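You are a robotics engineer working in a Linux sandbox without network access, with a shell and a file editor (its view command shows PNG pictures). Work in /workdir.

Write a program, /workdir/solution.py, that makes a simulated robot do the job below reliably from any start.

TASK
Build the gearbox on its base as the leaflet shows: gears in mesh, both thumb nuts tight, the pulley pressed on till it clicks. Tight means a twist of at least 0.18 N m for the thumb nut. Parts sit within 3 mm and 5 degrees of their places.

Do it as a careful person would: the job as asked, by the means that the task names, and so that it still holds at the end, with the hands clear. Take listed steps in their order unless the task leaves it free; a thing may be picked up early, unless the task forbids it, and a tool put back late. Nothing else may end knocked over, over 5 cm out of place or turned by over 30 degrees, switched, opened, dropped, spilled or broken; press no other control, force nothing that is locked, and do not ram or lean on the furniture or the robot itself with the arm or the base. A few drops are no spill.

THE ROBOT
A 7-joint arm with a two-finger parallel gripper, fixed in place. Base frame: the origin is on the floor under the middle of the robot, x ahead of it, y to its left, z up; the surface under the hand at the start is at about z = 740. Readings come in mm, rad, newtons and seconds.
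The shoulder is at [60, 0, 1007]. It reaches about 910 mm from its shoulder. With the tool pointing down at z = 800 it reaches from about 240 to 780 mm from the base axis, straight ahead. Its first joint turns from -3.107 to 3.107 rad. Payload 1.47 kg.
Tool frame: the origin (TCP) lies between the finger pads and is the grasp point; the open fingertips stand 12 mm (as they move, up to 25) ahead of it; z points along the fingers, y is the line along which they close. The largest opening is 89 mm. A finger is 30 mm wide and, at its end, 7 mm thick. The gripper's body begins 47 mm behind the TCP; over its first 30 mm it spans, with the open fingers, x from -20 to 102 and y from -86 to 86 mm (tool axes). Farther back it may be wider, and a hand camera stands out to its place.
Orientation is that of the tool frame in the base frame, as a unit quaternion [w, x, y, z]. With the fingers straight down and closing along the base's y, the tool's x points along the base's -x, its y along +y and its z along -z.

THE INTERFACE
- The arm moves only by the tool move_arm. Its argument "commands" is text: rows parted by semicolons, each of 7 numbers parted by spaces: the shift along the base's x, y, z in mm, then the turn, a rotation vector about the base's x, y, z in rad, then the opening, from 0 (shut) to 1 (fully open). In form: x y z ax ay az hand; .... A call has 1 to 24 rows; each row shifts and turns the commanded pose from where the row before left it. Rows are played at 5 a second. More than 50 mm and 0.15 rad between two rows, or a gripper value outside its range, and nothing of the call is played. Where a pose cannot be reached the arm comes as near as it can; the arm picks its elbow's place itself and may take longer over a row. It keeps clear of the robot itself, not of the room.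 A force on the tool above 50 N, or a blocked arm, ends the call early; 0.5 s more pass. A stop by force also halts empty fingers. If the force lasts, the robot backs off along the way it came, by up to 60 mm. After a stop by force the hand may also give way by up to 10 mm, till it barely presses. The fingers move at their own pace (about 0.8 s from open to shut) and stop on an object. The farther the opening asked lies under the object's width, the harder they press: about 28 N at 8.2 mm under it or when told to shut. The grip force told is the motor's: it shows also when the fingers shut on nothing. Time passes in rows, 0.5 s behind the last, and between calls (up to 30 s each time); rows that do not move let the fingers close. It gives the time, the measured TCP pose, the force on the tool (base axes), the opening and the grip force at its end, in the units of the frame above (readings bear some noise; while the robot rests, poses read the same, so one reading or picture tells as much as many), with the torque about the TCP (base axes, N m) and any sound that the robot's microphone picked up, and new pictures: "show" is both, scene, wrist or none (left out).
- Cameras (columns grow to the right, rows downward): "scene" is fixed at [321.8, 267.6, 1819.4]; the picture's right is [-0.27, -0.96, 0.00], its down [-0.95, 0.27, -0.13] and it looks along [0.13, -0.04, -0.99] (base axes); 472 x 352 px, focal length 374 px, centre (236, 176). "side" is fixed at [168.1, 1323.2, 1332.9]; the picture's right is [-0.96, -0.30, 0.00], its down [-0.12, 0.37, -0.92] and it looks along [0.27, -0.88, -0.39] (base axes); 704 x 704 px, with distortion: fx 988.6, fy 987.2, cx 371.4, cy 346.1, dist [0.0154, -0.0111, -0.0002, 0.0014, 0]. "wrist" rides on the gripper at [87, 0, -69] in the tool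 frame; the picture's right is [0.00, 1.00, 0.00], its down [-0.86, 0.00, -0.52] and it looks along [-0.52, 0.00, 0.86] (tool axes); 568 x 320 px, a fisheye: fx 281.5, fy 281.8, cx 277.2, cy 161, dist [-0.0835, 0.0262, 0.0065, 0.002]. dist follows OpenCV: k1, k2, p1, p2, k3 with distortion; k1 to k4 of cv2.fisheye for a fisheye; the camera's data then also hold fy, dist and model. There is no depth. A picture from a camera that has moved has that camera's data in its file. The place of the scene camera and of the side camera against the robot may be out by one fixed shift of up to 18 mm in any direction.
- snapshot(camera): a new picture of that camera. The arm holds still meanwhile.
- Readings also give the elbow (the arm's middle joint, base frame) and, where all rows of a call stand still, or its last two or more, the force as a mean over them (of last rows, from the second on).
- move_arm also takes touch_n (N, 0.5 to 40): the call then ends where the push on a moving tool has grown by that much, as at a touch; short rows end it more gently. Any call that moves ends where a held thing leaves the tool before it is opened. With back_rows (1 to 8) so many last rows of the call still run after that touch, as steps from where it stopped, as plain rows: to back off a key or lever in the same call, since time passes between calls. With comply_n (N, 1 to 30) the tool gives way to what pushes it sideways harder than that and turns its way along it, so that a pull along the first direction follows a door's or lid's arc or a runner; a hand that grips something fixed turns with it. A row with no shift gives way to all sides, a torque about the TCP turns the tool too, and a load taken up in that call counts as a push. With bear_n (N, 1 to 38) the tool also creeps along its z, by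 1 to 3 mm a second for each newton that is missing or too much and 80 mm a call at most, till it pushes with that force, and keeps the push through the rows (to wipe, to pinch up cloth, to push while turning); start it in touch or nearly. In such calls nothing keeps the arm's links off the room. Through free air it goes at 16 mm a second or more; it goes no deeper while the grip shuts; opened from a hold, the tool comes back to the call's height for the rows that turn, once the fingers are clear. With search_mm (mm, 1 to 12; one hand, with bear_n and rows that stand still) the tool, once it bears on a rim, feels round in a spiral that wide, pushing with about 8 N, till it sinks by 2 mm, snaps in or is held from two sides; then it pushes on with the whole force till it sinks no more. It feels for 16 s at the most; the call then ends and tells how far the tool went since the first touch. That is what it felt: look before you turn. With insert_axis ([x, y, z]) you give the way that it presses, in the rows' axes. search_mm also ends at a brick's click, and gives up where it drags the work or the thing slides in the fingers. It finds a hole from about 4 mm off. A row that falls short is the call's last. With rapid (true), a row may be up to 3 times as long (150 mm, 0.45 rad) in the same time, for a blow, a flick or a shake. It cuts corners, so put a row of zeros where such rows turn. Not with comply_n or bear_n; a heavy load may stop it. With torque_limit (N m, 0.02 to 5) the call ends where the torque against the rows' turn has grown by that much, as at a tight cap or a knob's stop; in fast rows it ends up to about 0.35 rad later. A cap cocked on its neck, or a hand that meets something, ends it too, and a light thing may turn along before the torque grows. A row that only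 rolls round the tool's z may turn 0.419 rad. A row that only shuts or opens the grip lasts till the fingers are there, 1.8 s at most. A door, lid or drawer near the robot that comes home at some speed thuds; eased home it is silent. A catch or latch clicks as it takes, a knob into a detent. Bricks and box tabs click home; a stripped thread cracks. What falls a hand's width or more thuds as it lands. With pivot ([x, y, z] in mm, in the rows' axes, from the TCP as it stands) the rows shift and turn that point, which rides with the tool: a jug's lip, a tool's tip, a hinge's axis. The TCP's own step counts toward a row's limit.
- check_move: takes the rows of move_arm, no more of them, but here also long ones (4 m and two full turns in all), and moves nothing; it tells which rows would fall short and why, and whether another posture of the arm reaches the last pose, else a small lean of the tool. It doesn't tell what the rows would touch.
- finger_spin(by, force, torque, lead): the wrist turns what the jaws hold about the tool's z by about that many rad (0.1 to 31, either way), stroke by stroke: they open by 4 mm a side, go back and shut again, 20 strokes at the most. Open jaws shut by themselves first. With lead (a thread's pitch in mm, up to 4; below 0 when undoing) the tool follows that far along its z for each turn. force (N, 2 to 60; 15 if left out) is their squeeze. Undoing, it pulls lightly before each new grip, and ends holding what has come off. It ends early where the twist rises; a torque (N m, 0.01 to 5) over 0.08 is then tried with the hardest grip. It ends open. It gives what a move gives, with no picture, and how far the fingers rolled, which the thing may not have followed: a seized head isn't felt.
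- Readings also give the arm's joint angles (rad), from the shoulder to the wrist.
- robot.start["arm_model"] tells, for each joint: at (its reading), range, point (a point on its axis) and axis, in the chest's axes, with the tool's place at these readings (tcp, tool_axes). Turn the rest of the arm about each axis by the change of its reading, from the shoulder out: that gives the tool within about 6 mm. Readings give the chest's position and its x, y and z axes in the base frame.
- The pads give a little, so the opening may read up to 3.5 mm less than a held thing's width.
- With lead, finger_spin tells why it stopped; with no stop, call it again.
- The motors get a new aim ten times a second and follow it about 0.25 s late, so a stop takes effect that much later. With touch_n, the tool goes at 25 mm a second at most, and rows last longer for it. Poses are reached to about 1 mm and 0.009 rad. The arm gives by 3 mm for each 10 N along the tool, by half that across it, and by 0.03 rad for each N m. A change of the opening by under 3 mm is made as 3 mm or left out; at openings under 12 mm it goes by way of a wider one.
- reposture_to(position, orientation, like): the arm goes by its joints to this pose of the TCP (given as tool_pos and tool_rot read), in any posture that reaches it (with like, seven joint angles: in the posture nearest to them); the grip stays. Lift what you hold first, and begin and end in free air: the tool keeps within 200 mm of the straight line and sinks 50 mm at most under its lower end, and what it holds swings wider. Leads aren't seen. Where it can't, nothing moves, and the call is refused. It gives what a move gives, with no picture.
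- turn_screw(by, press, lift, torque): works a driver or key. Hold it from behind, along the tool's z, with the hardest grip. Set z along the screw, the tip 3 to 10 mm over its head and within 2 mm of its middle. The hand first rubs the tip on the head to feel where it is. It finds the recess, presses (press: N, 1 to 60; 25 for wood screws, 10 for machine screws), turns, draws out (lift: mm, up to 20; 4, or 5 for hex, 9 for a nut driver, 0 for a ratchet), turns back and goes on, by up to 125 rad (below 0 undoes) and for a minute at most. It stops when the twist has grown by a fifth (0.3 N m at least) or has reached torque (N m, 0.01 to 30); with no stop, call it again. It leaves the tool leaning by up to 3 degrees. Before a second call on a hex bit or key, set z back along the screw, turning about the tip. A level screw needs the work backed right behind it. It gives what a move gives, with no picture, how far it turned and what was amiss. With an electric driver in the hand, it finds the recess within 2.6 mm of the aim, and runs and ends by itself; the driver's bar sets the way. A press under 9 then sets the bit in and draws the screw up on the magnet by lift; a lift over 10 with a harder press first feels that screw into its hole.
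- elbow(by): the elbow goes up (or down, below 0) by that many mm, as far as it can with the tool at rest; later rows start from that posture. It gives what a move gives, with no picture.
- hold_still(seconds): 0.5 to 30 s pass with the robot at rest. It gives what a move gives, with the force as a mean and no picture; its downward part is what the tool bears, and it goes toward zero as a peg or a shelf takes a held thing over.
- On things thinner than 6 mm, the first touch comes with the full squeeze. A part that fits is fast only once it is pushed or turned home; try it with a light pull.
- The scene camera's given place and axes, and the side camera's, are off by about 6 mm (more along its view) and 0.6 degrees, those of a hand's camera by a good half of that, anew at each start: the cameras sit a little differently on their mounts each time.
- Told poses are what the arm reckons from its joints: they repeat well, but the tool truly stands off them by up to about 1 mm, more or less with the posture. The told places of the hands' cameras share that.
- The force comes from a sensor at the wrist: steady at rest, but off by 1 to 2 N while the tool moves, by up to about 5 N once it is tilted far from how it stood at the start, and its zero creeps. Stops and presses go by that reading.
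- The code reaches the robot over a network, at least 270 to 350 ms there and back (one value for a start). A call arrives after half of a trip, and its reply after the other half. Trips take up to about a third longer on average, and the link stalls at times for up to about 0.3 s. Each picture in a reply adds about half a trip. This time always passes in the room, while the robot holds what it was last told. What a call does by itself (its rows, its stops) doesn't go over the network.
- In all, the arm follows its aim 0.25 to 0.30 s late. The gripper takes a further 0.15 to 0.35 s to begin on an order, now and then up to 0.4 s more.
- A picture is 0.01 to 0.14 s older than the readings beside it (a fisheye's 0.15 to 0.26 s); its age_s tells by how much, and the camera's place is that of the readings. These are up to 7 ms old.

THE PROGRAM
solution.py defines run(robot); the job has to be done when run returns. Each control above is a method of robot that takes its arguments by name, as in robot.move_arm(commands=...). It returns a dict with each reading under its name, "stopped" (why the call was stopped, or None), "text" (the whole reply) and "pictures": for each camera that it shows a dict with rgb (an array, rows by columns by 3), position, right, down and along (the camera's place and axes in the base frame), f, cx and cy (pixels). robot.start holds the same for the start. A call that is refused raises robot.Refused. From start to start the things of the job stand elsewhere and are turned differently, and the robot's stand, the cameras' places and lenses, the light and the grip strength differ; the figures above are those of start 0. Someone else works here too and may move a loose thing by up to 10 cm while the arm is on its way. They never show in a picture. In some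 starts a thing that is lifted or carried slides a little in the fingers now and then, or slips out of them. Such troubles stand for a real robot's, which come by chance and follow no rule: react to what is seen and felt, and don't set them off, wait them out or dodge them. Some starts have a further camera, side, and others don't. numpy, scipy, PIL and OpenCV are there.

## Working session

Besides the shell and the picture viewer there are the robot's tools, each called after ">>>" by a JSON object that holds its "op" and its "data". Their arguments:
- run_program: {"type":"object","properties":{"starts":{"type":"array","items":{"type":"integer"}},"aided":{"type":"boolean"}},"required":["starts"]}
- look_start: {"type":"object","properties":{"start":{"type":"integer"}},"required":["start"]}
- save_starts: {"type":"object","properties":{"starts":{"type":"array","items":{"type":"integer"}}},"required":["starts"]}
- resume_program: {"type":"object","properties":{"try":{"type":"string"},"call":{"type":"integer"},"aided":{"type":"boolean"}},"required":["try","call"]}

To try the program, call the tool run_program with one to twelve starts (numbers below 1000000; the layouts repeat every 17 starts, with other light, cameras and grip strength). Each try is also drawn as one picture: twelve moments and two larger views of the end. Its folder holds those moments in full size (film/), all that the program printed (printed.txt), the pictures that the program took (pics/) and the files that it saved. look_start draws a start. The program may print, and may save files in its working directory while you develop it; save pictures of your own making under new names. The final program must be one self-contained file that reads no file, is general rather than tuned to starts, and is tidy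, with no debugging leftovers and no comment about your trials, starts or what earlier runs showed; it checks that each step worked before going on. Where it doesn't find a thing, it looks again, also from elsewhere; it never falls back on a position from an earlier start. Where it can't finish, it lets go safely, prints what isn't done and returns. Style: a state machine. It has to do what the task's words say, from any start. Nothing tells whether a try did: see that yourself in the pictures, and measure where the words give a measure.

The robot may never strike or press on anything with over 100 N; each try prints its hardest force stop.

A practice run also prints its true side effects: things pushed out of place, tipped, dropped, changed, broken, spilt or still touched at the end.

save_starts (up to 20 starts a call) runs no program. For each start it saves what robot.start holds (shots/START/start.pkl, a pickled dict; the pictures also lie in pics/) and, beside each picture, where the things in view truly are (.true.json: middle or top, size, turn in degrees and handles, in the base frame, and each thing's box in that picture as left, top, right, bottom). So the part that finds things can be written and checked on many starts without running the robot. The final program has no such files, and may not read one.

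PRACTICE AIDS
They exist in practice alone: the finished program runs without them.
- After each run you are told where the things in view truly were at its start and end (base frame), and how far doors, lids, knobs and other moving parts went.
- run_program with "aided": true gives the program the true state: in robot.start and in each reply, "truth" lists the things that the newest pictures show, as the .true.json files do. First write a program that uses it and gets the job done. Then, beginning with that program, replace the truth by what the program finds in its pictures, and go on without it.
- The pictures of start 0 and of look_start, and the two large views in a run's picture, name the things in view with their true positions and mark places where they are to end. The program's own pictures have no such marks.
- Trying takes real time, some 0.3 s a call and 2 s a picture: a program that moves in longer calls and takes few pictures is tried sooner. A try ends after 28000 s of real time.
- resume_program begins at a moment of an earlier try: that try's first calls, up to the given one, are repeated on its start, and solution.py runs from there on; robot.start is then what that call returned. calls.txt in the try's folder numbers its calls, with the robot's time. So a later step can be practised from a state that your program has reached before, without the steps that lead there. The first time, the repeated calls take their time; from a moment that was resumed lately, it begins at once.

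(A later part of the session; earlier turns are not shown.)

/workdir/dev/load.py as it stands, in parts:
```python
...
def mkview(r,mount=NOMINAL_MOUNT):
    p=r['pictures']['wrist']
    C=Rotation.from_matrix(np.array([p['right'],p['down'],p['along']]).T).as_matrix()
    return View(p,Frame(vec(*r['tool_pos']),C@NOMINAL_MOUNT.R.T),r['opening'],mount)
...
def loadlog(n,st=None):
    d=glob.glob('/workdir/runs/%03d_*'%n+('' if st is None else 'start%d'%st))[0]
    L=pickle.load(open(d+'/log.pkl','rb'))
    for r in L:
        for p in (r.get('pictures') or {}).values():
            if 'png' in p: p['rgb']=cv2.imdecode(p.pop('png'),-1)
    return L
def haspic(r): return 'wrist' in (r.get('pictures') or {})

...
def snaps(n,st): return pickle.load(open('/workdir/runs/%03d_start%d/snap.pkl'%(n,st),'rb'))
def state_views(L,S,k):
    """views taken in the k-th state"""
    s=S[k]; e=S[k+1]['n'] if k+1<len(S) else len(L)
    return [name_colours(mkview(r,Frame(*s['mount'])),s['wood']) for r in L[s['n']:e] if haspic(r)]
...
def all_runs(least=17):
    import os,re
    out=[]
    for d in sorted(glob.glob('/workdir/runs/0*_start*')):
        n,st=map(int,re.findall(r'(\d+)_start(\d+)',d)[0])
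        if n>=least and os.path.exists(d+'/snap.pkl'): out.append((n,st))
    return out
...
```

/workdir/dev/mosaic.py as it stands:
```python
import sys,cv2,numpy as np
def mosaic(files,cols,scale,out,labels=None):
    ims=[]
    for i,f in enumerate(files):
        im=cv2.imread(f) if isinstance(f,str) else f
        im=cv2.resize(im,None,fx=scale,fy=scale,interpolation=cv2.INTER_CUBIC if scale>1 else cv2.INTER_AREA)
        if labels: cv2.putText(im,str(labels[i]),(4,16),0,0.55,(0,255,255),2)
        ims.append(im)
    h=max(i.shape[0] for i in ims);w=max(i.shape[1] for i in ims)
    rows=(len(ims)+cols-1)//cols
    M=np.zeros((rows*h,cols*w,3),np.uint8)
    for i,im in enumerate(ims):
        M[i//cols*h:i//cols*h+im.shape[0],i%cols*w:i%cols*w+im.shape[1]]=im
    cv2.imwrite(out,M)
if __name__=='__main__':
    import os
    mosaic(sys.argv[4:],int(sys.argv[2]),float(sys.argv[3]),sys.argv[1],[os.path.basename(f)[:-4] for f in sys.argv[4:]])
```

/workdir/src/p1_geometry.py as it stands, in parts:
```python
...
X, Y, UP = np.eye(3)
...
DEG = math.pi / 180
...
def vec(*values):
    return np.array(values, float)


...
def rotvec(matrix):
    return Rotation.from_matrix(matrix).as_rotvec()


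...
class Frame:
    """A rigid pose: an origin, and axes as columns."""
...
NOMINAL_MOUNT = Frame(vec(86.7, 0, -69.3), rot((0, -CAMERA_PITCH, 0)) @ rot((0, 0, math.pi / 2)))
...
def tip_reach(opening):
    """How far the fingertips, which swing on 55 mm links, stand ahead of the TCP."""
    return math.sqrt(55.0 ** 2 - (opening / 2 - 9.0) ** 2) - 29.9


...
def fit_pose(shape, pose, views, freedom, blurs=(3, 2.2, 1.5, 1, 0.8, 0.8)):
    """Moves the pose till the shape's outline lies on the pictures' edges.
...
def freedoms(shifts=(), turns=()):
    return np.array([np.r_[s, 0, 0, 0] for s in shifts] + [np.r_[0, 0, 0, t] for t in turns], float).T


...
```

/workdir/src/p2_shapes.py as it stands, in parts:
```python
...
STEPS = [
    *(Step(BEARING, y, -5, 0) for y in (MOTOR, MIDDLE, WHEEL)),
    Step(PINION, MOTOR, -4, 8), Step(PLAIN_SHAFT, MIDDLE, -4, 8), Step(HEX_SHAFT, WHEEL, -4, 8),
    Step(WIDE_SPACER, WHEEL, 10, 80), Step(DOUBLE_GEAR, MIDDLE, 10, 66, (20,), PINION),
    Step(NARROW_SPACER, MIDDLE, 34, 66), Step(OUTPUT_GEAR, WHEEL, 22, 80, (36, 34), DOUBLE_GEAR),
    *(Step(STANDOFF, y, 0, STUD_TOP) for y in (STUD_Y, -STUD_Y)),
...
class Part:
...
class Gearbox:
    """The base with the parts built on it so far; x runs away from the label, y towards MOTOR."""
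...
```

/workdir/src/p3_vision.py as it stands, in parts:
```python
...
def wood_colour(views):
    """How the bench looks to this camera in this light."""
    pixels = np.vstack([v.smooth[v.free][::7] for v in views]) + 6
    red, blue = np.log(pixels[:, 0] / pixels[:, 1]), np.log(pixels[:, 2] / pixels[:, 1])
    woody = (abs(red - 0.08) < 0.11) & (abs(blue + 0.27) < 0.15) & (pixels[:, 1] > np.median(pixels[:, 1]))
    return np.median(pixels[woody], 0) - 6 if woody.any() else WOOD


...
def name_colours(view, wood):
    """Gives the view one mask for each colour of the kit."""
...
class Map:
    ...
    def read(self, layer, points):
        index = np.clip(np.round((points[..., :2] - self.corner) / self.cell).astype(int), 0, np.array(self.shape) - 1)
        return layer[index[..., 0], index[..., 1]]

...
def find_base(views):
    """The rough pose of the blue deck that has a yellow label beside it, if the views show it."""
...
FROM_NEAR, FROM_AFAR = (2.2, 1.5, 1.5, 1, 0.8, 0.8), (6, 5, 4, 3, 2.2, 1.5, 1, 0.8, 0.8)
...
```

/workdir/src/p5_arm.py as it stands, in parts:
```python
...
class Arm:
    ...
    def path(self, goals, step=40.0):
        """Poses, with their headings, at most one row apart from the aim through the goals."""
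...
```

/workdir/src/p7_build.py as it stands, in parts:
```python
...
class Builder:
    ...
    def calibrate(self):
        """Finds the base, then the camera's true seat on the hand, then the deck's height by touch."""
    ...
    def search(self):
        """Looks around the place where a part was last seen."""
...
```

View /workdir/view/a.png

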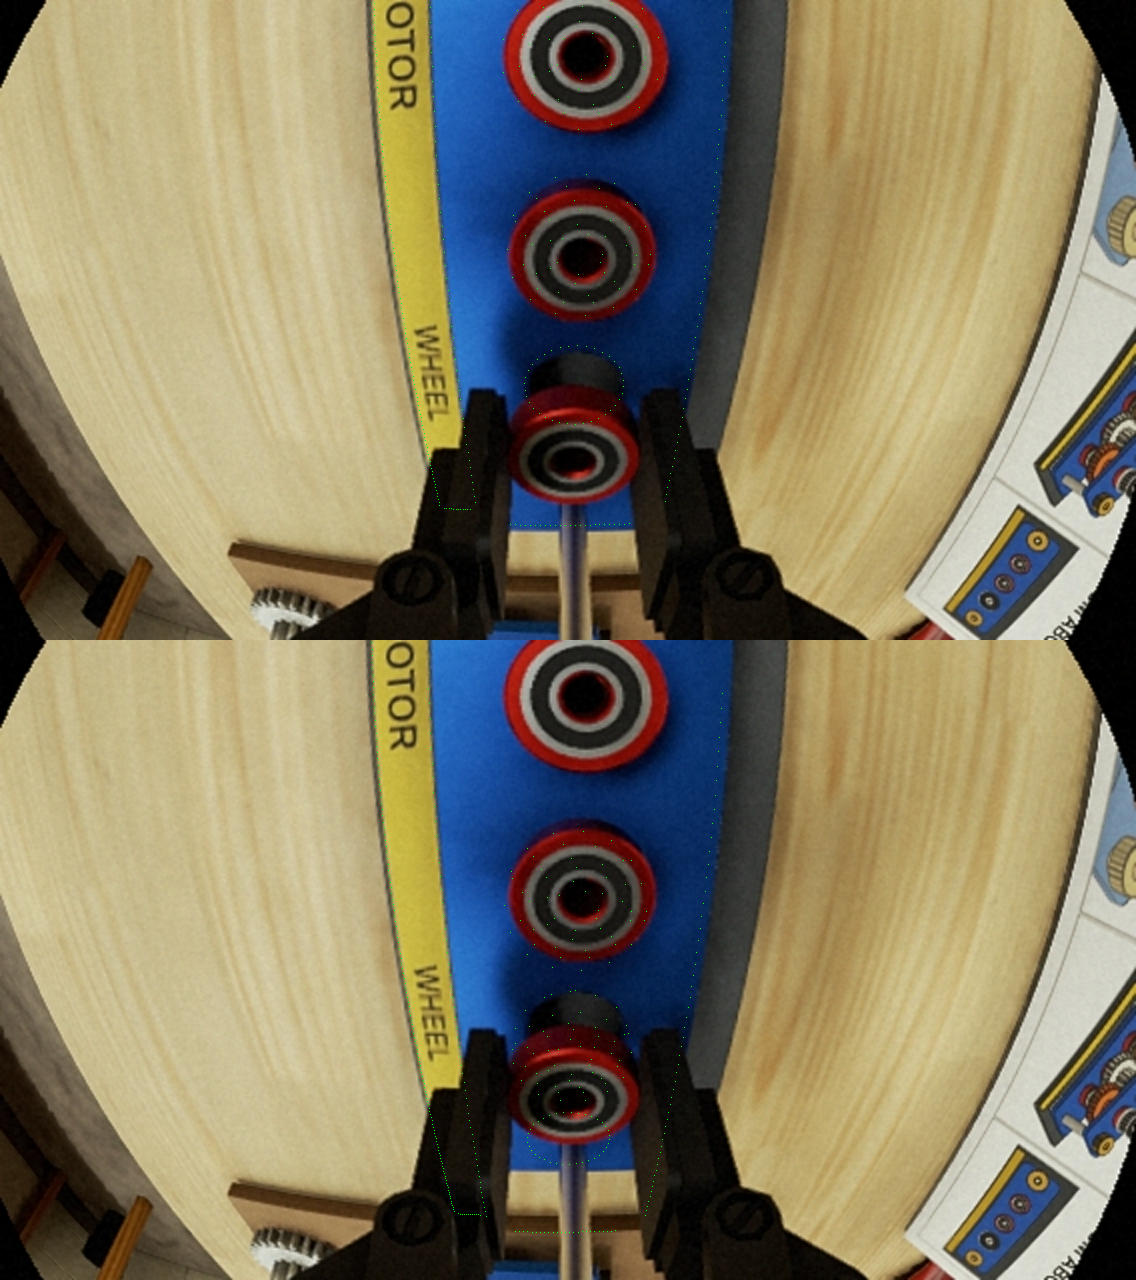

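```bash
cd /workdir/dev && export OMP_NUM_THREADS=1 OPENBLAS_NUM_THREADS=1 && cat > t2.py <<'E'
import glob,re,numpy as np
for f in sorted(glob.glob('/workdir/runs/0[23]*_start*/trace.txt')):
    n=int(f.split('/')[-2][:3])
    if n<24: continue
    T=open(f).read()
    m=re.search(r'base \[([^\]]*)\] mount \[([^\]]*)\]',T)
    if not m: continue
    z=[float(x) for x in re.findall(r'verify +->ADVANC z (-?[\d.]+)',T)]
    zi=[float(x) for x in re.findall(r'inspect +->ADVANC z (-?[\d.]+)',T)]
    sc=[float(x) for x in re.findall(r'dbase \[[^\]]*\]/([\d.]+)',T)]
    db=[np.abs(np.array(x.split(),float)).max() for x in re.findall(r'dbase \[([^\]]*)\]',T)]
    h=[float(a)-float(b) for a,b in re.findall(r'->RELEAS h (-?[\d.]+)/(-?[\d.]+)',T)]
    print(f.split('/')[-2],'bz',m.group(1).split()[2],'mount',re.sub(' +',' ',m.group(2)),'vz %.1f'%np.median(z or [9]),'iz %.1f'%np.median(zi or [9]),'h %.1f'%np.median(h or [9]),'sc %.2f/%.2f'%(min(sc or [9]),np.median(sc or [9])),'db %.1f'%max(db or [0]))
E
python3 t2.py
```

```text
024_start107 bz 762.1 mount -2.5 -0.9 5.4 vz -0.1 iz 0.2 h -0.1 sc 0.00/0.74 db 0.5
024_start130 bz 761.8 mount 1. 2.7 2.1 vz -0.2 iz 9.0 h 0.1 sc 0.00/0.81 db 0.8
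024_start141 bz 762.1 mount  5.9 0.7 -2.  vz 0.1 iz -0.1 h 0.0 sc 0.51/0.76 db 0.9
024_start155 bz 762.5 mount -0.9 -1. 12.5 vz -0.4 iz 0.3 h -0.1 sc 0.00/0.79 db 1.4
025_start103 bz 762.2 mount  0. 0.3 -1.2 vz 0.2 iz 9.0 h -0.1 sc 0.00/0.81 db 0.8
025_start106 bz 762.3 mount  0. -0.7 -2.4 vz 0.2 iz 9.0 h -0.3 sc 0.00/0.83 db 0.7
025_start111 bz 762. mount  3.4 -1. -5.2 vz 0.0 iz 9.0 h 0.0 sc 0.00/0.81 db 0.7
025_start115 bz 762.1 mount -0. -1.9 1.  vz -0.1 iz 9.0 h 0.0 sc 0.00/0.81 db 0.7
025_start125 bz 762.1 mount 0.5 4.2 6.2 vz 0.3 iz 9.0 h 0.0 sc 0.75/0.84 db 0.4
025_start133 bz 762.2 mount -0.7 -2.8 -0.7 vz 0.0 iz 9.0 h -0.1 sc 0.00/0.81 db 0.9
025_start151 bz 762. mount  0.6 -0.3 -5.8 vz -0.1 iz 9.0 h 0.1 sc 0.00/0.83 db 1.1
025_start152 bz 762.6 mount 0.5 1.9 7.  vz 0.3 iz -0.4 h 0.1 sc 0.73/0.84 db 1.2
026_start160 bz 762.3 mount  3.4 2.5 -2.  vz -0.1 iz 9.0 h -0.1 sc 0.00/0.78 db 1.2
026_start161 bz 762. mount  0.9 2.1 -2.2 vz -0.2 iz 9.0 h 0.1 sc 0.00/0.79 db 1.1
026_start163 bz 763. mount -0.3 2.7 0.3 vz -0.8 iz -1.2 h -0.2 sc 0.00/0.81 db 1.0
026_start165 bz 762.4 mount  1.7 1.1 -3.9 vz -0.1 iz -0.4 h 0.0 sc 0.00/0.79 db 1.4
026_start169 bz 762.3 mount  4.9 -2. -6.7 vz -0.2 iz 0.4 h -0.1 sc 0.73/0.83 db 1.0
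026_start170 bz 762.1 mount -1.4 0.3 -0.6 vz 0.0 iz -0.2 h 0.0 sc 0.00/0.79 db 1.1
026_start173 bz 762.2 mount -6.5 -2.4 1.7 vz 0.1 iz 9.0 h -0.3 sc 0.00/0.84 db 1.0
026_start176 bz 762.2 mount -0.5 -0.8 6.8 vz -0.5 iz -0.4 h 0.0 sc 0.00/0.82 db 0.8
027_start174 bz 762. mount  2.5 -1.7 -4.3 vz 0.3 iz -0.5 h 0.0 sc 0.75/0.78 db 0.8
027_start177 bz 760.9 mount  4.2 -0.7 -2.6 vz 0.1 iz -0.3 h 1.1 sc 0.63/0.83 db 0.8
027_start185 bz 762.4 mount  0.2 -0.4 -2.2 vz -0.1 iz 0.4 h -0.5 sc 0.83/0.84 db 0.3
027_start186 bz 762.2 mount -3.6 -3.5 3.3 vz 0.0 iz 0.0 h 0.2 sc 0.62/0.70 db 0.4
028_start174 bz 762. mount  2.2 -2.3 -4.5 vz 0.1 iz 0.6 h 0.5 sc 0.69/0.79 db 0.7
028_start177 bz 761. mount  4.3 -0.9 -2.8 vz -0.3 iz -0.1 h 1.2 sc 0.62/0.81 db 0.5
028_start178 bz 762.2 mount  4.4 -0.7 -1.5 vz -0.2 iz 9.0 h -0.1 sc 0.74/0.82 db 0.4
028_start179 bz 762.2 mount -0.2 -1.9 2.5 vz 0.6 iz 9.0 h 0.1 sc 0.55/0.81 db 1.0
028_start181 bz 761.8 mount -2.8 1.2 -2.3 vz 0.4 iz 0.8 h 0.3 sc 0.64/0.75 db 0.6
028_start182 bz 761.8 mount -2.3 -1.7 -2.2 vz 0.2 iz 9.0 h 0.3 sc 0.59/0.76 db 0.3
028_start185 bz 762.4 mount  0.1 -0.3 -2.2 vz -0.5 iz 0.4 h 0.0 sc 0.77/0.81 db 0.4
028_start186 bz 762.2 mount -3.8 -4.3 3.4 vz 0.1 iz 9.0 h 0.0 sc 0.25/0.46 db 1.2
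029_start187 bz 762.7 mount  2. 1.1 -7.4 vz -0.6 iz 9.0 h -0.2 sc 0.61/0.84 db 1.7
029_start188 bz 762.2 mount -0.4 -1.5 -1.2 vz -0.2 iz -0.8 h -0.2 sc 0.67/0.80 db 0.7
029_start189 bz 762.1 mount  0.9 -3.2 -2.2 vz -0.1 iz -0.1 h 0.2 sc 0.00/0.84 db 0.7
029_start190 bz 762.2 mount -0.4 2. 3.5 vz -0.1 iz -0.4 h 0.1 sc 0.51/0.76 db 0.8
029_start192 bz 761.5 mount  0.4 3.6 -3.6 vz 0.0 iz 0.0 h 0.3 sc 0.00/0.79 db 0.9
029_start193 bz 761.5 mount -1.5 -1. -1.1 vz -0.2 iz -0.3 h 0.4 sc 0.59/0.78 db 0.8
030_start194 bz 762.5 mount -1.8 1.2 -0.2 vz 0.2 iz 9.0 h 0.0 sc 0.74/0.81 db 0.6
030_start195 bz 761.9 mount -1.7 0.7 1.1 vz -0.6 iz 0.9 h 0.2 sc 0.75/0.79 db 0.5
030_start196 bz 761.8 mount  2.3 -1.3 -2.7 vz -0.1 iz -0.3 h 0.4 sc 0.77/0.79 db 0.5
030_start197 bz 762.1 mount  2.6 -0.3 -4.8 vz 0.0 iz -0.5 h 0.1 sc 0.00/0.83 db 0.7
030_start198 bz 762.1 mount  4.7 -1. 0.9 vz -0.1 iz -0.2 h 0.0 sc 0.63/0.79 db 0.5
030_start199 bz 762.1 mount -3.1 0.3 5.7 vz -0.2 iz -0.1 h 0.0 sc 0.00/0.78 db 0.7
031_start200 bz 762.3 mount  1.8 4.2 -2.6 vz -0.5 iz 9.0 h 0.0 sc 0.00/0.79 db 1.5
031_start201 bz 762. mount  0.4 -1.9 -3.2 vz 0.1 iz 9.0 h -0.1 sc 0.00/0.83 db 1.0
031_start202 bz 762.2 mount -8.1 -2.3 4.7 vz -0.1 iz 9.0 h 0.0 sc 0.00/0.84 db 0.5
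031_start203 bz 762.1 mount -3.3 -1.8 3.6 vz -0.2 iz 9.0 h 0.0 sc 0.00/0.84 db 1.1
031_start204 bz 762.1 mount -5.4 0.4 2.7 vz -0.2 iz -1.0 h 0.2 sc 0.00/0.77 db 0.7
031_start205 bz 761.9 mount -2.9 0.8 3.7 vz 0.0 iz -0.1 h 0.1 sc 0.00/0.81 db 0.8
031_start206 bz 762.2 mount -1.8 -0. -1.4 vz 0.0 iz 9.0 h -0.1 sc 0.00/0.82 db 1.0
031_start207 bz 762. mount  4.6 -3.1 -6.  vz -0.3 iz 2.4 h 0.0 sc 0.00/0.82 db 0.7
031_start208 bz 762. mount -2.7 1.7 5.9 vz 0.2 iz -0.5 h 0.1 sc 0.00/0.76 db 0.7
031_start209 bz 762.3 mount -1.7 -1.1 -0.4 vz -0.2 iz 0.0 h -0.1 sc 0.00/0.81 db 1.4
032_start211 bz 760.7 mount -3.8 -3.4 5.8 vz 1.6 iz 2.1 h 1.2 sc 0.00/0.59 db 42.1
032_start212 bz 761.7 mount -1. -0.8 2.8 vz 0.2 iz 0.6 h 0.1 sc 0.57/0.77 db 1.0
032_start213 bz 762.2 mount  1.9 0.1 -5.4 vz 0.0 iz 0.3 h -0.1 sc 0.58/0.83 db 1.1
032_start216 bz 761.9 mount -1. -4.9 1.  vz 0.3 iz -0.6 h 0.1 sc 0.00/0.81 db 1.0
032_start220 bz 761.5 mount -2.1 0.2 -0.  vz -0.2 iz 0.3 h 0.3 sc 0.00/0.73 db 1.0
032_start221 bz 762.3 mount  4.8 -1.1 -2.6 vz -0.3 iz 0.2 h -0.2 sc 0.72/0.78 db 1.4
032_start225 bz 762.4 mount  2.3 -0.2 0.4 vz 0.0 iz -0.2 h -0.2 sc 0.00/0.77 db 1.6
032_start226 bz 762.1 mount -2.6 -3.9 2.1 vz 0.1 iz -0.6 h 0.0 sc 0.00/0.79 db 0.8
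```

```bash
cd /workdir && sed -n '/^class View/,$p' src/p1_geometry.py
```

```text
class View:
    """A wrist picture with its fisheye model, its pose and the pixels that the fingers leave free."""

    def __init__(self, picture, tool, opening, mount):
        self.image = np.asarray(picture["rgb"], np.float32)
        self.smooth = cv2.GaussianBlur(self.image, (0, 0), 0.6)
        self.focal = vec(picture["f"], picture["fy"])
        self.centre = vec(picture["cx"], picture["cy"])
        self.dist = np.asarray(picture["dist"], float)
        self.tool, self.camera = tool, tool @ mount
        self.colours, self.unexplained = {}, {}
        self.size = self.image.shape[:2]
        fingers = [tool.out(corners(box) * (1, side, 1)) for box in finger_boxes(opening) for side in (-1, 1)]
        lens = self.camera.out(circle(170, 100, spacing=20)[0])
        self.free = self.silhouette([lens]) & ~self.silhouette(fingers, grow=2)

    def project(self, points):
        q = self.camera.into(points)
        off_axis = np.hypot(q[..., 0], q[..., 1]) + 1e-9
        angle = np.arctan2(off_axis, q[..., 2])
        return q[..., :2] * (angle * self._stretch(angle) / off_axis)[..., None] * self.focal + self.centre

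    def _stretch(self, angle):
        k, s = self.dist, np.minimum(angle, 1.4) ** 2
        return 1 + s * (k[0] + s * (k[1] + s * (k[2] + s * k[3])))

    def _rays(self, pixels):
        xy = (np.asarray(pixels, float) - self.centre) / self.focal
        radius = angle = norm(xy) + 1e-9
        for _ in range(5):
            angle = radius / self._stretch(angle)
        return np.concatenate([xy * (np.sin(angle) / radius)[..., None], np.cos(angle)[..., None]], -1)

    def on_level(self, pixels, z):
        ray = self._rays(pixels) @ self.camera.R.T
        return self.camera.p + ray * ((z - self.camera.p[2]) / np.minimum(ray[..., 2], -0.05))[..., None]

    def silhouette(self, solids, grow=0):
        """The pixels covered by these convex point sets."""
        mask = np.zeros(self.size, np.uint8)
        for solid in solids:
            hull = cv2.convexHull(np.round(self.project(solid) * 16).astype(np.int32))
            cv2.fillConvexPoly(mask, hull, 1, shift=4)
        return (cv2.dilate(mask, np.ones((2 * grow + 1,) * 2, np.uint8)) if grow else mask) > 0

    def beside(self, solids, grow):
        """The pixels that show none of these solids."""
        return ~self.silhouette([solid for solid in solids if self.camera.into(solid)[:, 2].min() > 20], grow)

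    def hide(self, solids, grow):
        self.free = self.free & self.beside(solids, grow)

    def lookup(self, mask, pixels):
        """The mask's values at these pixels; zero beyond the picture."""
        column, row = np.moveaxis(np.round(pixels).astype(int), -1, 0)
        inside = (row >= 2) & (row < self.size[0] - 2) & (column >= 2) & (column < self.size[1] - 2)
        return mask[row * inside, column * inside] * inside

    def sees(self, points):
        return self.lookup(self.free, self.project(points))

    def sample(self, pixels):
        """Colours at a two-dimensional array of pixels."""
        return cv2.remap(self.smooth, pixels.astype(np.float32), None, cv2.INTER_CUBIC, borderMode=cv2.BORDER_REPLICATE)

    @cached_property
    def edges(self):
        """For each of twelve directions, how near (0 to 255) each pixel is to an edge that runs that way."""
        dx, dy = (cv2.Sobel(self.smooth, -1, *order) / 4 for order in ((1, 0), (0, 1)))
        xx, yy, xy = np.sum(dx * dx, -1), np.sum(dy * dy, -1), np.sum(dx * dy, -1)
        power, normal = np.hypot(xx - yy, 2 * xy), np.arctan2(2 * xy, xx - yy) / 2
        rows, columns = np.indices(self.size, np.float32)
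        beside = [cv2.remap(power, columns + side * np.cos(normal), rows + side * np.sin(normal), cv2.INTER_LINEAR) for side in (-1, 1)]
        clear = (power >= np.maximum(*beside)) * power / (power + (4 + 0.04 * norm(self.smooth)) ** 2)
        layers = [clear * np.exp(-(wrap(normal - (k + 6) * 15 * DEG, math.pi) / (20 * DEG)) ** 2) for k in range(12)]
        return np.array([255 * cv2.GaussianBlur(cv2.dilate(layer, disc(1)), (0, 0), 0.8) * self.free for layer in layers], np.uint8)


# ---------------------------------------------------------------- fitting outlines to pictures

def match_edges(view, points, tangents, blur):
    """Looks across each model edge for a picture edge within about `blur` pixels.

    Gives for each point its sensitivity (pixels across the edge per mm of motion), the pixels it is
    off by and a weight from 0 to 1 for how clear the edge is.
    """
    across = unit(np.cross(points - view.camera.p, tangents))
    pixels, ahead, aside = view.project(np.stack([points, points + 0.1 * tangents, points + 0.1 * across]))
    along = unit(ahead - pixels)
    normal = along[:, ::-1] * (1, -1)
    sensitivity = across * (10 * np.sum((aside - pixels) * normal, 1))[:, None]
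    steps = np.arange(-math.ceil(5 * blur) - 3, math.ceil(5 * blur) + 4) / 2
    line = pixels[:, None] + steps[:, None] * normal[:, None]
    left, right = (view.sample(line + side * along[:, None]) for side in (-0.5, 0.5))
    profile = (left + right) / 2
    strength = norm(profile[:, 2:] - profile[:, :-2])
    strength = np.maximum(strength - 0.7 * norm(left - right)[:, 1:-1], 0)
    before, peak, after = strength[:, :-2], strength[:, 1:-1], strength[:, 2:]
    place = steps[2:-2] + 0.25 * (after - before) / np.maximum(2 * peak - before - after, 1e-3)
    floor = 3 + 0.04 * norm(profile[:, 2:-2])
    clear = ((peak >= before) & (peak > after)) * peak ** 2 / (peak ** 2 + floor ** 2)
    vote = clear * np.exp(-0.5 * np.minimum((place / blur) ** 2, 50))
    best = np.arange(len(points)), np.argmax(vote * np.sqrt(peak), 1)
    return sensitivity, np.where(vote[best] > 0, place[best], 0), vote[best]


def visible_outline(shape, pose, view):
    points, tangents = shape.outline(pose.into(view.camera.p))
    points, tangents = pose.out(points), tangents @ pose.R.T
    seen = view.sees(points)
    return points[seen], tangents[seen]


def sweep(shape, pose, views, shifts):
    """Tries all these small level shifts; gives the best pose and the share of its outline that lies on edges."""
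    votes, count = np.zeros(len(shifts)), 5
    for view in views:
        points, tangents = visible_outline(shape, pose, view)
        pixels, ahead, *nudged = view.project(np.stack([points, points + 0.1 * tangents, points + X, points + Y]))
        direction = np.round(np.arctan2(*(ahead - pixels).T[::-1]) / (15 * DEG)).astype(int) % 12
        column, row = (np.clip(np.c_[(nudged - pixels)[..., i].T, pixels[:, i] + 0.5] @ np.c_[shifts[:, :2], np.ones(len(shifts))].T,
                               0, view.size[1 - i] - 1).astype(np.int32) for i in (0, 1))
        votes += view.edges[direction[:, None], row, column].sum(0)
        count += len(points)
    return pose.moved(shifts[votes.argmax()]), votes.max() / 255 / count


def fit_pose(shape, pose, views, freedom, blurs=(3, 2.2, 1.5, 1, 0.8, 0.8)):
    """Moves the pose till the shape's outline lies on the pictures' edges.

    The columns of `freedom` are the allowed motions (shift, turn), each as large as it is likely to
    be. Gives the pose and the share of the outline that found an edge.
    """
    amount, score = np.zeros(freedom.shape[1]), 0.0
    for blur in blurs:
        rows, offsets, weights = [], [], []
        pivot = pose.out(shape.middle)
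        for view in views:
            points, tangents = visible_outline(shape, pose, view)
            if len(points):
                sensitivity, offset, weight = match_edges(view, points, tangents, blur)
                rows.append(np.hstack([sensitivity, np.cross(points - pivot, sensitivity)]) @ freedom)
                offsets.append(offset)
                weights.append(weight)
        if not rows:
            return pose, 0.0
        rows, offsets, weights = np.vstack(rows), np.hstack(offsets), np.hstack(weights)
        step = np.linalg.solve(rows.T * weights @ rows + np.eye(len(amount)), rows.T @ (weights * offsets) - amount)
        amount += step
        pose = pose.moved(*np.split(freedom @ step, 2), pivot)
        score = weights.sum() / (len(weights) + 5)
    return pose, score


def freedoms(shifts=(), turns=()):
    return np.array([np.r_[s, 0, 0, 0] for s in shifts] + [np.r_[0, 0, 0, t] for t in turns], float).T


def circle(radius, height, centre=(0, 0), spacing=2.0):
    angles = np.linspace(0, 2 * math.pi, max(16, int(2 * math.pi * radius / spacing)), endpoint=False)
    return radius * compass(angles) + (*centre, height), compass(angles + math.pi / 2)


def segment(a, b, spacing=2.0):
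    a, b = vec(*a), vec(*b)
    count = max(1, int(norm(b - a) / spacing))
    return a + np.outer((np.arange(count) + 0.5) / count, b - a), np.tile(unit(b - a), (count, 1))


def rectangle(x0, x1, y0, y1, height, corner=1.0, spacing=3.0):
    return ([segment((x, y0 + corner, height), (x, y1 - corner, height), spacing) for x in (x0, x1)]
            + [segment((x0 + corner, y, height), (x1 - corner, y, height), spacing / 2) for y in (y0, y1)])


def cylinder(radius, low, high, centre=(0, 0)):
    return np.vstack([circle(radius, height, centre, spacing=6)[0] for height in (low, high)])


def joined(edges):
    return tuple(np.vstack(side) for side in zip(*edges))
```

```bash
cd /workdir/dev && export OMP_NUM_THREADS=1 OPENBLAS_NUM_THREADS=1 && cat >> load.py <<'E'
def cal_replies(n,st):
    import os
    f='/workdir/dev/cache/c%d_%d.pkl'%(n,st)
    if not os.path.exists(f):
        L=pickle.load(open('/workdir/runs/%03d_start%d/log.pkl'%(n,st),'rb'))[:snaps(n,st)[1]['n']]
        for r in L:
            for p in (r.get('pictures') or {}).values():
                if 'png' in p: p['rgb']=cv2.imdecode(p.pop('png'),-1)
        pickle.dump(L,open(f,'wb'))
    return pickle.load(open(f,'rb'))
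E
cat > cal2.py <<'E'
from load import *
runs=[tuple(map(int,a.split('/'))) for a in sys.argv[1:]] or all_runs(24)
for n,st in runs:
    L=cal_replies(n,st);P=[r for r in L if haspic(r) and r.get('call')=='move_arm']
    v=mkview(P[0]);w=wood_colour([v]);b0=find_base([name_colours(v,w)])
    V=[mkview(r) for r in P[1:8]]
    b,m,s=calibrate(V,b0)
    t=[r for r in L if r.get('kw',{}).get('touch_n')][0]
    print(n,st,'s%.2f'%s,'z %.1f'%b.p[2],'tilt',rotvec(b.R)/DEG,'touch %.1f'%(t['tool_pos'][2]-tip_reach(32)),'F%.1f'%t['contact_force'][2],m.p-NOMINAL_MOUNT.p,rotvec(m.R@NOMINAL_MOUNT.R.T)/DEG,'moved',b.p-b0.p,flush=True)
E
python3 cal2.py $(for r in 32/211 32/212 32/213 32/216 32/220 32/221 32/225 32/226 27/177 28/177 26/163 24/155 29/187 29/192 29/193 31/200 31/201 31/202 31/207 31/208; do echo $r; done)
```

```text
32 211 s0.83 z 761.3 tilt [ 0.14  0.11 -0.04] touch 760.7 F0.4 [-3.79 -3.37  5.24] [ 0.11 -0.27  0.06] moved [-4.08  4.8  -0.73]
32 212 s0.79 z 761.3 tilt [-0.    0.07  0.36] touch 761.7 F0.8 [-0.95 -0.81  3.19] [ 0.16  0.27 -0.7 ] moved [ 3.44  0.18 -0.68]
32 213 s0.83 z 761.7 tilt [-0.03 -0.18 -0.08] touch 762.2 F0.3 [ 1.94  0.13 -4.82] [0.11 0.08 0.19] moved [ 0.3   1.57 -0.33]
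32 216 s0.79 z 761.5 tilt [ 0.01 -0.08  0.23] touch 761.9 F0.4 [-1.   -4.89  1.39] [ 0.13 -0.18 -0.83] moved [-0.22  5.31 -0.49]
32 220 s0.76 z 761.8 tilt [ 0.06 -0.05 -0.06] touch 761.5 F0.7 [-2.07  0.18 -0.21] [-0.06 -0.5   0.14] moved [-6.65 -0.85 -0.24]
32 221 s0.77 z 761.3 tilt [-0.03 -0.02 -0.1 ] touch 762.3 F0.7 [ 4.8  -1.11 -1.61] [ 0.08 -0.25  0.12] moved [ 2.67  3.04 -0.66]
32 225 s0.79 z 761.9 tilt [-0.04  0.09 -0.11] touch 762.4 F0.4 [ 2.27 -0.19  0.9 ] [-0.01 -0.07 -0.26] moved [ 2.99  0.15 -0.06]
32 226 s0.82 z 761.5 tilt [ 0.02 -0.09 -0.06] touch 762.1 F0.5 [-2.6  -3.93  2.76] [-0.07  0.09  0.33] moved [ 0.36  5.48 -0.51]
27 177 s0.83 z 761.1 tilt [-0.03 -0.16  0.05] touch 760.9 F0.7 [ 4.25 -0.67 -2.75] [-0.29 -0.49 -0.04] moved [ 1.52 -4.01 -0.95]
28 177 s0.81 z 761.7 tilt [-0.07 -0.05  0.04] touch 761.0 F0.7 [ 4.34 -0.88 -3.49] [-0.37 -0.51 -0.03] moved [ 1.18 -2.61 -0.29]
26 163 s0.86 z 762.4 tilt [-0.23 -0.14 -0.23] touch 763.0 F0.5 [-0.3   2.68  0.92] [0.08 0.05 0.09] moved [ 0.66 -0.5   0.4 ]
24 155 s0.81 z 761.8 tilt [-0.1  -0.01  0.46] touch 762.5 F0.9 [-0.88 -0.99 13.29] [ 0.21 -0.33 -0.21] moved [ 0.16 -0.5  -0.23]
29 187 s0.82 z 761.0 tilt [ 0.04 -0.33 -0.45] touch 762.7 F0.4 [ 1.96  1.06 -5.69] [-0.35 -0.1   0.63] moved [-1.    0.77 -0.98]
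29 192 s0.82 z 761.1 tilt [ 0.07 -0.06  0.42] touch 761.5 F0.7 [ 0.41  3.58 -3.22] [-0.34  0.25 -0.54] moved [ 1.13 -7.97 -0.86]
29 193 s0.78 z 761.5 tilt [ 0.06  0.11 -0.27] touch 761.5 F0.6 [-1.51 -0.96 -1.06] [-0.49 -0.01 -0.29] moved [-0.97 -3.7  -0.49]
31 200 s0.81 z 761.0 tilt [-0.08 -0.1   0.05] touch 762.3 F0.0 [ 1.84  4.21 -1.21] [-0.11  0.01 -0.44] moved [ 3.88 -6.82 -1.02]
31 201 s0.83 z 762.0 tilt [ 0.09 -0.14  0.26] touch 762.0 F-0.1 [ 0.44 -1.92 -3.18] [-0.32 -0.14 -0.25] moved [-0.7  -1.02  0.01]
31 202 s0.84 z 762.2 tilt [ 0.02 -0.09 -0.04] touch 762.2 F0.8 [-8.06 -2.29  4.75] [ 0.11 -0.16 -0.39] moved [-6.78  0.68  0.21]
31 207 s0.82 z 761.5 tilt [-0.02 -0.03 -0.15] touch 762.0 F0.3 [ 4.59 -3.14 -5.5 ] [-0.17 -0.2  -0.22] moved [ 4.07  4.87 -0.46]
31 208 s0.74 z 761.5 tilt [-0.03 -0.1  -0.23] touch 762.0 F0.4 [-2.73  1.74  6.37] [-0.03 -0.25 -0.02] moved [ 0.06 -4.51 -0.47]
```

```bash
cd /workdir/dev && export OMP_NUM_THREADS=1 OPENBLAS_NUM_THREADS=1 && cat > t1.py <<'E'
from load import *
for n,st in((32,211),(28,177)):
  L=loadlog(n,st);S=snaps(n,st)
  print(n,st)
  for i in list(range(0,14))+list(range(14,90,6)):
    r=L[i];print(i,r['tag'],r['call'],vec(*r['joint angles']))
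  FREE=freedoms([5*X,5*Y,5*UP],[0.1*UP])
  for k,s in enumerate(S[:80]):
    if s['name'] in('align','inspect','verify'):
        g=Gearbox();g.parts=[Part(t.kind,Frame(vec(0,t.y,t.home))) for t in STEPS[:s['step']]]
        V=state_views(L,S,k) or [mkview(L[s['n']-1],Frame(*s['mount']))]
        b=Frame(*S[1]['base']);p,sc=fit_pose(g,b,V,FREE,FROM_AFAR)
        print(s['n'],s['name'],p.p-b.p,round(sc,2),vec(*L[s['n']-1]['joint angles']))
E
python3 t1.py
```

```text
32 211
0 0 calibrate move_arm [ 0.76 -0.59 -0.54  2.48 -0.53  0.84  0.29]
1 0 calibrate move_arm [ 0.69 -0.59 -0.48  2.51 -0.5   0.79  0.51]
2 0 calibrate elbow [ 0.54 -0.56 -0.36  2.52 -0.39  0.76  0.42]
3 0 calibrate move_arm [ 0.54 -0.56 -0.36  2.52 -0.39  0.76  0.42]
4 0 calibrate move_arm [ 2.07 -0.96 -2.12  1.49 -0.19  1.2  -1.72]
5 0 calibrate move_arm [ 2.25 -0.7  -2.16  1.73 -0.65  1.08 -1.88]
6 0 calibrate move_arm [ 2.71 -0.75 -2.44  1.38 -0.69  1.37 -0.76]
7 0 calibrate move_arm [ 2.53 -0.53 -2.5   1.77 -0.38  0.97  0.19]
8 0 calibrate move_arm [ 2.57 -0.74 -2.53  1.37 -0.18  1.26  1.13]
9 0 calibrate move_arm [ 2.59 -0.52 -2.51  1.78 -0.37  0.96  2.23]
10 0 calibrate move_arm [ 2.84 -0.74 -2.37  1.55 -1.06  1.48  2.33]
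11 0 calibrate move_arm [ 2.33 -0.84 -2.21  1.74 -0.79  0.99  2.  ]
12 0 calibrate move_arm [ 2.33 -0.85 -2.22  1.74 -0.8   0.98  2.  ]
13 0 calibrate move_arm [ 2.27 -0.73 -2.09  1.69 -0.68  1.14  1.94]
14 0 calibrate move_arm [ 2.27 -0.73 -2.09  1.69 -0.68  1.14  1.94]
20 0 survey move_arm [ 1.66 -0.89 -2.14  1.4  -0.41  1.34 -1.82]
26 0 survey move_arm [ 0.29  0.47 -0.93  1.87  0.69  1.29 -2.51]
32 0 survey move_arm [ 0.7   0.79 -0.6   1.32  0.83  1.18 -1.66]
38 0 survey move_arm [-0.25  0.97 -0.74  1.03  0.94  1.47 -1.99]
44 0 measure move_arm [ 0.82  0.43 -0.71  1.87  0.76  1.02 -1.85]
50 0 carry move_arm [ 0.6   0.67 -0.69  1.76  0.53  0.9  -1.89]
56 1 choose elbow [ 3.03  0.46 -2.88  2.66  0.1   0.5   0.06]
62 1 grasp move_arm [ 0.58  0.62 -0.21  1.74  0.16  0.79 -1.28]
68 1 insert move_arm [ 0.21  0.6  -0.3   1.78  0.23  0.81 -1.77]
74 1 inspect move_arm [-0.1   0.32 -0.23  1.9   0.46  1.09 -2.14]
80 2 grasp move_arm [ 0.69  0.61 -0.05  1.79  0.04  0.74 -0.95]
86 2 insert move_arm [ 0.03  0.56 -0.22  1.75  0.15  0.84 -1.83]
51 align [ 1.11 -0.06  2.1 ] 0.68 [ 0.6   0.67 -0.69  1.76  0.53  0.9  -1.89]
55 verify [0.69 0.2  1.73] 0.8 [ 0.64  0.57 -0.76  1.72  0.45  1.03 -1.84]
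66 align [ 1.18 -0.02  2.64] 0.71 [ 0.22  0.56 -0.31  1.78  0.23  0.82 -1.77]
73 inspect [1.14 0.19 2.39] 0.82 [ 0.22  0.47 -0.32  1.72  0.16  0.99 -1.73]
83 align [ 1.42 -0.23  2.79] 0.76 [ 0.07  0.56 -0.22  1.77  0.16  0.82 -1.79]
131 align [2.27 0.86 2.52] 0.58 [-0.07  0.58 -0.12  1.73  0.11  0.84 -1.83]
28 177
0 0 calibrate move_arm [-0.78 -0.74  0.76  2.48  0.66  0.9  -0.15]
1 0 calibrate move_arm [-0.7  -0.72  0.73  2.5   0.63  0.85 -0.35]
2 0 calibrate elbow [ 0.05 -0.53  0.09  2.53 -0.02  0.71  0.15]
3 0 calibrate move_arm [ 0.05 -0.53  0.09  2.53 -0.02  0.71  0.14]
4 0 calibrate move_arm [-0.14  0.67 -0.3   1.49  0.76  1.38 -2.27]
5 0 calibrate move_arm [ 0.27  0.47 -0.41  1.79  0.23  0.93 -2.42]
6 0 calibrate move_arm [ 0.51  0.71 -0.64  1.44  0.18  1.21 -1.23]
7 0 calibrate move_arm [ 0.64  0.58 -0.81  1.78  0.49  1.   -0.36]
8 0 calibrate move_arm [ 0.42  0.81 -0.86  1.37  0.78  1.45  0.62]
9 0 calibrate move_arm [ 0.9   0.8  -1.15  1.75  0.79  1.14  1.51]
10 0 calibrate move_arm [ 1.14  1.07 -1.24  1.62  0.42  1.13  1.5 ]
11 0 calibrate move_arm [ 0.72  0.85 -0.96  1.74  0.82  1.    1.02]
12 0 calibrate move_arm [ 0.72  0.86 -0.95  1.74  0.83  0.99  1.02]
13 0 calibrate move_arm [ 0.77  0.73 -1.05  1.69  0.69  1.13  1.09]
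14 0 calibrate move_arm [ 0.77  0.73 -1.05  1.69  0.69  1.14  1.09]
20 0 survey move_arm [ 0.    0.2  -0.35  2.08  0.46  1.05 -2.18]
26 0 survey move_arm [ 0.23  0.63 -0.11  1.45  0.48  1.06 -1.66]
32 0 survey move_arm [-0.49  0.86 -0.39  1.12  0.68  1.18 -1.53]
38 0 approach move_arm [ 0.66  0.44 -0.01  1.74  0.01  0.96 -0.93]
44 0 search move_arm [ 0.34  0.39  0.01  1.84  0.43  0.84 -1.5 ]
50 0 approach move_arm [ 0.42  0.44  0.02  1.97 -0.01  0.74 -1.13]
56 0 release move_arm [ 0.08  0.57 -0.07  1.79  0.06  0.78 -1.59]
62 1 grasp move_arm [ 0.63  0.75  0.07  1.55 -0.05  0.85 -0.86]
68 1 release move_arm [ 0.01  0.57 -0.07  1.8   0.04  0.77 -1.65]
74 2 grasp move_arm [ 0.33  0.62  0.08  1.73 -0.06  0.8  -1.14]
80 2 insert move_arm [-0.09  0.58 -0.03  1.77  0.02  0.8  -1.71]
86 2 insert move_arm [-0.09  0.58 -0.03  1.77  0.02  0.79 -1.7 ]
55 align [-0.03  0.72  0.11] 0.69 [ 0.08  0.55 -0.08  1.78  0.06  0.81 -1.59]
59 verify [-0.21  0.7  -0.06] 0.76 [ 0.08  0.44 -0.07  1.74  0.04  0.96 -1.58]
66 align [-0.04  0.74 -0.2 ] 0.76 [ 0.01  0.55 -0.07  1.78  0.05  0.82 -1.65]
71 verify [ 0.02  0.83 -0.05] 0.77 [ 0.01  0.44 -0.06  1.74  0.03  0.96 -1.64]
78 align [0.24 0.86 0.16] 0.84 [-0.12  0.56  0.    1.76  0.    0.82 -1.69]
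93 inspect [ 0.18  0.44 -0.45] 0.84 [-0.1   0.46 -0.02  1.72  0.02  0.97 -1.7 ]
109 inspect [ 0.13  0.45 -0.65] 0.79 [ 0.04  0.44 -0.03  1.73  0.02  0.97 -1.56]
124 inspect [ 0.13  0.28 -0.54] 0.84 [ 0.02  0.4  -0.09  1.67  0.04  1.07 -1.65]
174 align [-0.26  0.7  -0.33] 0.63 [-0.23  0.72 -0.17  1.5   0.84  1.39  0.83]
178 verify [-0.08  0.98 -0.48] 0.69 [-0.23  0.66 -0.17  1.49  0.83  1.44  0.88]
```

```bash
cd /workdir/dev && export OMP_NUM_THREADS=1 OPENBLAS_NUM_THREADS=1 && cat >> load.py <<'E'
def slim(n,st):
    """a run's log without pictures, cached"""
    import os
    f='/workdir/dev/cache/l%d_%d.pkl'%(n,st)
    if not os.path.exists(f):
        L=pickle.load(open('/workdir/runs/%03d_start%d/log.pkl'%(n,st),'rb'))
        pickle.dump([{k:v for k,v in r.items() if k not in('pictures','text')} for r in L],open(f,'wb'))
    return pickle.load(open(f,'rb'))
E
cat > branch.py <<'E'
from load import *
for n,st in all_runs(int(sys.argv[1])):
    L=slim(n,st);J=np.array([r['joint angles'] for r in L if 'joint angles' in r]);T=[r['tag'] for r in L if 'joint angles' in r]
    f=abs(J[:,2])>1.6
    spans=[];i=0
    while i<len(f):
        if f[i]:
            j=i
            while j+1<len(f) and f[j+1]: j+=1
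            spans.append('%d-%d(%s..%s)'%(i,j,T[i].split()[1][:4],T[j].split()[1][:4]));i=j
        i+=1
    print(n,st,len(L),'elbow',sum(r['call']=='elbow' for r in L),'repo',sum(r['call']=='reposture_to' for r in L),'J3cal %.1f %.1f'%(J[3,2],J[12,2]),' '.join(spans))
E
python3 branch.py 24
```

```text
24 107 336 elbow 3 repo 0 J3cal -0.2 -1.2 
24 130 340 elbow 1 repo 0 J3cal -0.1 -1.3 
24 141 321 elbow 2 repo 0 J3cal -0.1 -1.1 
24 155 311 elbow 1 repo 0 J3cal -0.2 -1.2 
25 103 315 elbow 1 repo 0 J3cal 0.1 -0.8 
25 106 338 elbow 4 repo 1 J3cal -0.1 -1.1 241-242(choo..choo)
25 111 336 elbow 3 repo 0 J3cal -0.1 -1.4 
25 115 336 elbow 1 repo 0 J3cal 0.1 -1.0 
25 125 182 elbow 1 repo 0 J3cal 0.0 -1.0 
25 133 338 elbow 1 repo 0 J3cal -0.0 -1.2 
25 151 316 elbow 3 repo 0 J3cal -0.3 -2.1 4-14(cali..cali) 17-17(surv..surv) 24-25(surv..surv)
25 152 196 elbow 15 repo 4 J3cal -0.0 -1.1 9-9(cali..cali) 13-15(cali..surv) 18-18(surv..surv) 67-68(choo..choo) 138-140(choo..choo) 143-144(surv..surv) 151-154(surv..surv) 166-167(surv..surv) 170-170(surv..surv) 189-191(choo..choo)
26 160 383 elbow 1 repo 0 J3cal -0.1 -1.1 
26 161 423 elbow 4 repo 1 J3cal -0.3 -1.2 63-64(choo..choo)
26 163 367 elbow 9 repo 1 J3cal -0.3 -2.2 4-14(cali..cali) 17-17(surv..surv) 20-20(surv..surv) 23-23(surv..surv) 298-299(choo..choo)
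26 165 386 elbow 1 repo 0 J3cal 0.1 -1.0 
26 169 404 elbow 5 repo 0 J3cal -0.1 -1.5 7-7(cali..cali) 9-10(cali..cali) 13-14(cali..cali) 182-182(meas..meas) 185-189(meas..gras) 191-192(inse..rele)
26 170 347 elbow 3 repo 0 J3cal 0.0 -0.9 
26 173 337 elbow 1 repo 0 J3cal 0.1 -0.9 
26 176 330 elbow 1 repo 0 J3cal 0.1 -0.9 
27 174 204 elbow 1 repo 0 J3cal -0.3 -1.3 
27 177 351 elbow 2 repo 0 J3cal 0.1 -0.9 
27 185 278 elbow 3 repo 0 J3cal -0.1 -1.3 
27 186 366 elbow 8 repo 1 J3cal 0.1 -0.7 15-15(surv..surv) 18-18(surv..surv) 26-28(surv..surv) 138-141(appr..gras) 315-316(choo..choo) 331-332(choo..choo)
28 174 166 elbow 1 repo 0 J3cal -0.3 -1.3 
28 177 211 elbow 1 repo 0 J3cal 0.1 -0.9 
28 178 180 elbow 1 repo 0 J3cal -0.0 -1.1 
28 179 162 elbow 1 repo 0 J3cal 0.3 -0.6 
28 181 251 elbow 2 repo 0 J3cal -0.2 -1.3 
28 182 182 elbow 1 repo 0 J3cal -0.0 -1.0 
28 185 160 elbow 1 repo 0 J3cal -0.1 -1.3 
28 186 710 elbow 6 repo 1 J3cal 0.1 -0.8 15-15(surv..surv) 18-18(surv..surv) 26-28(surv..surv)
29 187 279 elbow 3 repo 1 J3cal 0.4 -0.4 179-180(choo..choo)
29 188 398 elbow 2 repo 0 J3cal -0.3 -1.3 
29 189 666 elbow 16 repo 4 J3cal -0.0 -1.0 484-484(meas..meas) 495-496(choo..choo) 545-546(choo..choo) 597-597(meas..meas) 608-609(choo..choo) 646-647(meas..meas) 658-659(choo..choo)
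29 190 607 elbow 7 repo 2 J3cal -0.7 -1.3 0-2(cali..cali) 366-367(choo..choo)
29 192 532 elbow 7 repo 0 J3cal 0.1 -0.8 397-397(choo..choo)
29 193 322 elbow 1 repo 0 J3cal 0.2 -0.7 
30 194 183 elbow 1 repo 0 J3cal -0.0 -1.1 
30 195 297 elbow 1 repo 0 J3cal 0.2 -0.8 
30 196 187 elbow 2 repo 0 J3cal 0.2 -0.7 174-175(surv..surv)
30 197 464 elbow 4 repo 0 J3cal -0.0 -1.1 
30 198 596 elbow 11 repo 0 J3cal 0.1 -0.9 
30 199 536 elbow 3 repo 0 J3cal 0.1 -0.9 307-318(appr..rele)
31 200 343 elbow 1 repo 0 J3cal -0.0 -1.1 
31 201 375 elbow 2 repo 0 J3cal 0.4 -0.5 
31 202 339 elbow 1 repo 0 J3cal 0.1 -0.9 
31 203 355 elbow 9 repo 3 J3cal -0.2 -2.3 4-4(cali..cali) 6-16(cali..surv) 19-19(surv..surv) 22-22(surv..surv) 38-39(choo..choo) 226-237(meas..choo)
31 204 335 elbow 1 repo 0 J3cal -0.0 -1.0 
31 205 353 elbow 2 repo 0 J3cal 0.2 -0.7 
31 206 332 elbow 2 repo 0 J3cal 0.0 -0.9 
31 207 331 elbow 2 repo 0 J3cal 0.4 -0.4 
31 208 361 elbow 2 repo 0 J3cal 0.1 -0.8 
31 209 391 elbow 2 repo 0 J3cal -0.0 -1.0 
32 211 1003 elbow 9 repo 2 J3cal -0.4 -2.2 4-14(cali..cali) 17-17(surv..surv) 20-20(surv..surv) 23-23(surv..surv) 40-41(choo..choo) 55-56(choo..choo)
32 212 512 elbow 10 repo 1 J3cal 0.1 -0.9 422-423(choo..choo) 426-426(meas..meas) 468-468(surv..surv) 471-471(surv..surv)
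32 213 488 elbow 5 repo 1 J3cal -0.2 -1.4 9-9(cali..cali) 13-14(cali..cali) 352-365(meas..choo)
32 216 480 elbow 4 repo 0 J3cal 0.1 -0.9 
32 220 722 elbow 22 repo 5 J3cal 0.3 -0.4 68-79(meas..choo) 98-100(sear..choo) 105-105(meas..meas) 107-113(appr..rele) 155-155(meas..meas) 164-171(carr..choo) 189-190(choo..choo) 196-208(appr..choo) 228-229(choo..choo) 240-240(sear..sear) 244-245(surv..surv) 248-248(surv..surv) 497-500(appr..gras)
32 221 376 elbow 2 repo 0 J3cal 0.1 -0.8 
32 225 569 elbow 11 repo 3 J3cal -0.1 -1.1 80-81(choo..choo) 250-262(meas..choo) 513-514(choo..choo)
32 226 709 elbow 18 repo 4 J3cal -0.7 -1.5 0-2(cali..cali) 312-313(choo..choo) 511-512(choo..choo) 601-602(choo..choo) 640-640(choo..choo) 672-673(choo..choo)
```

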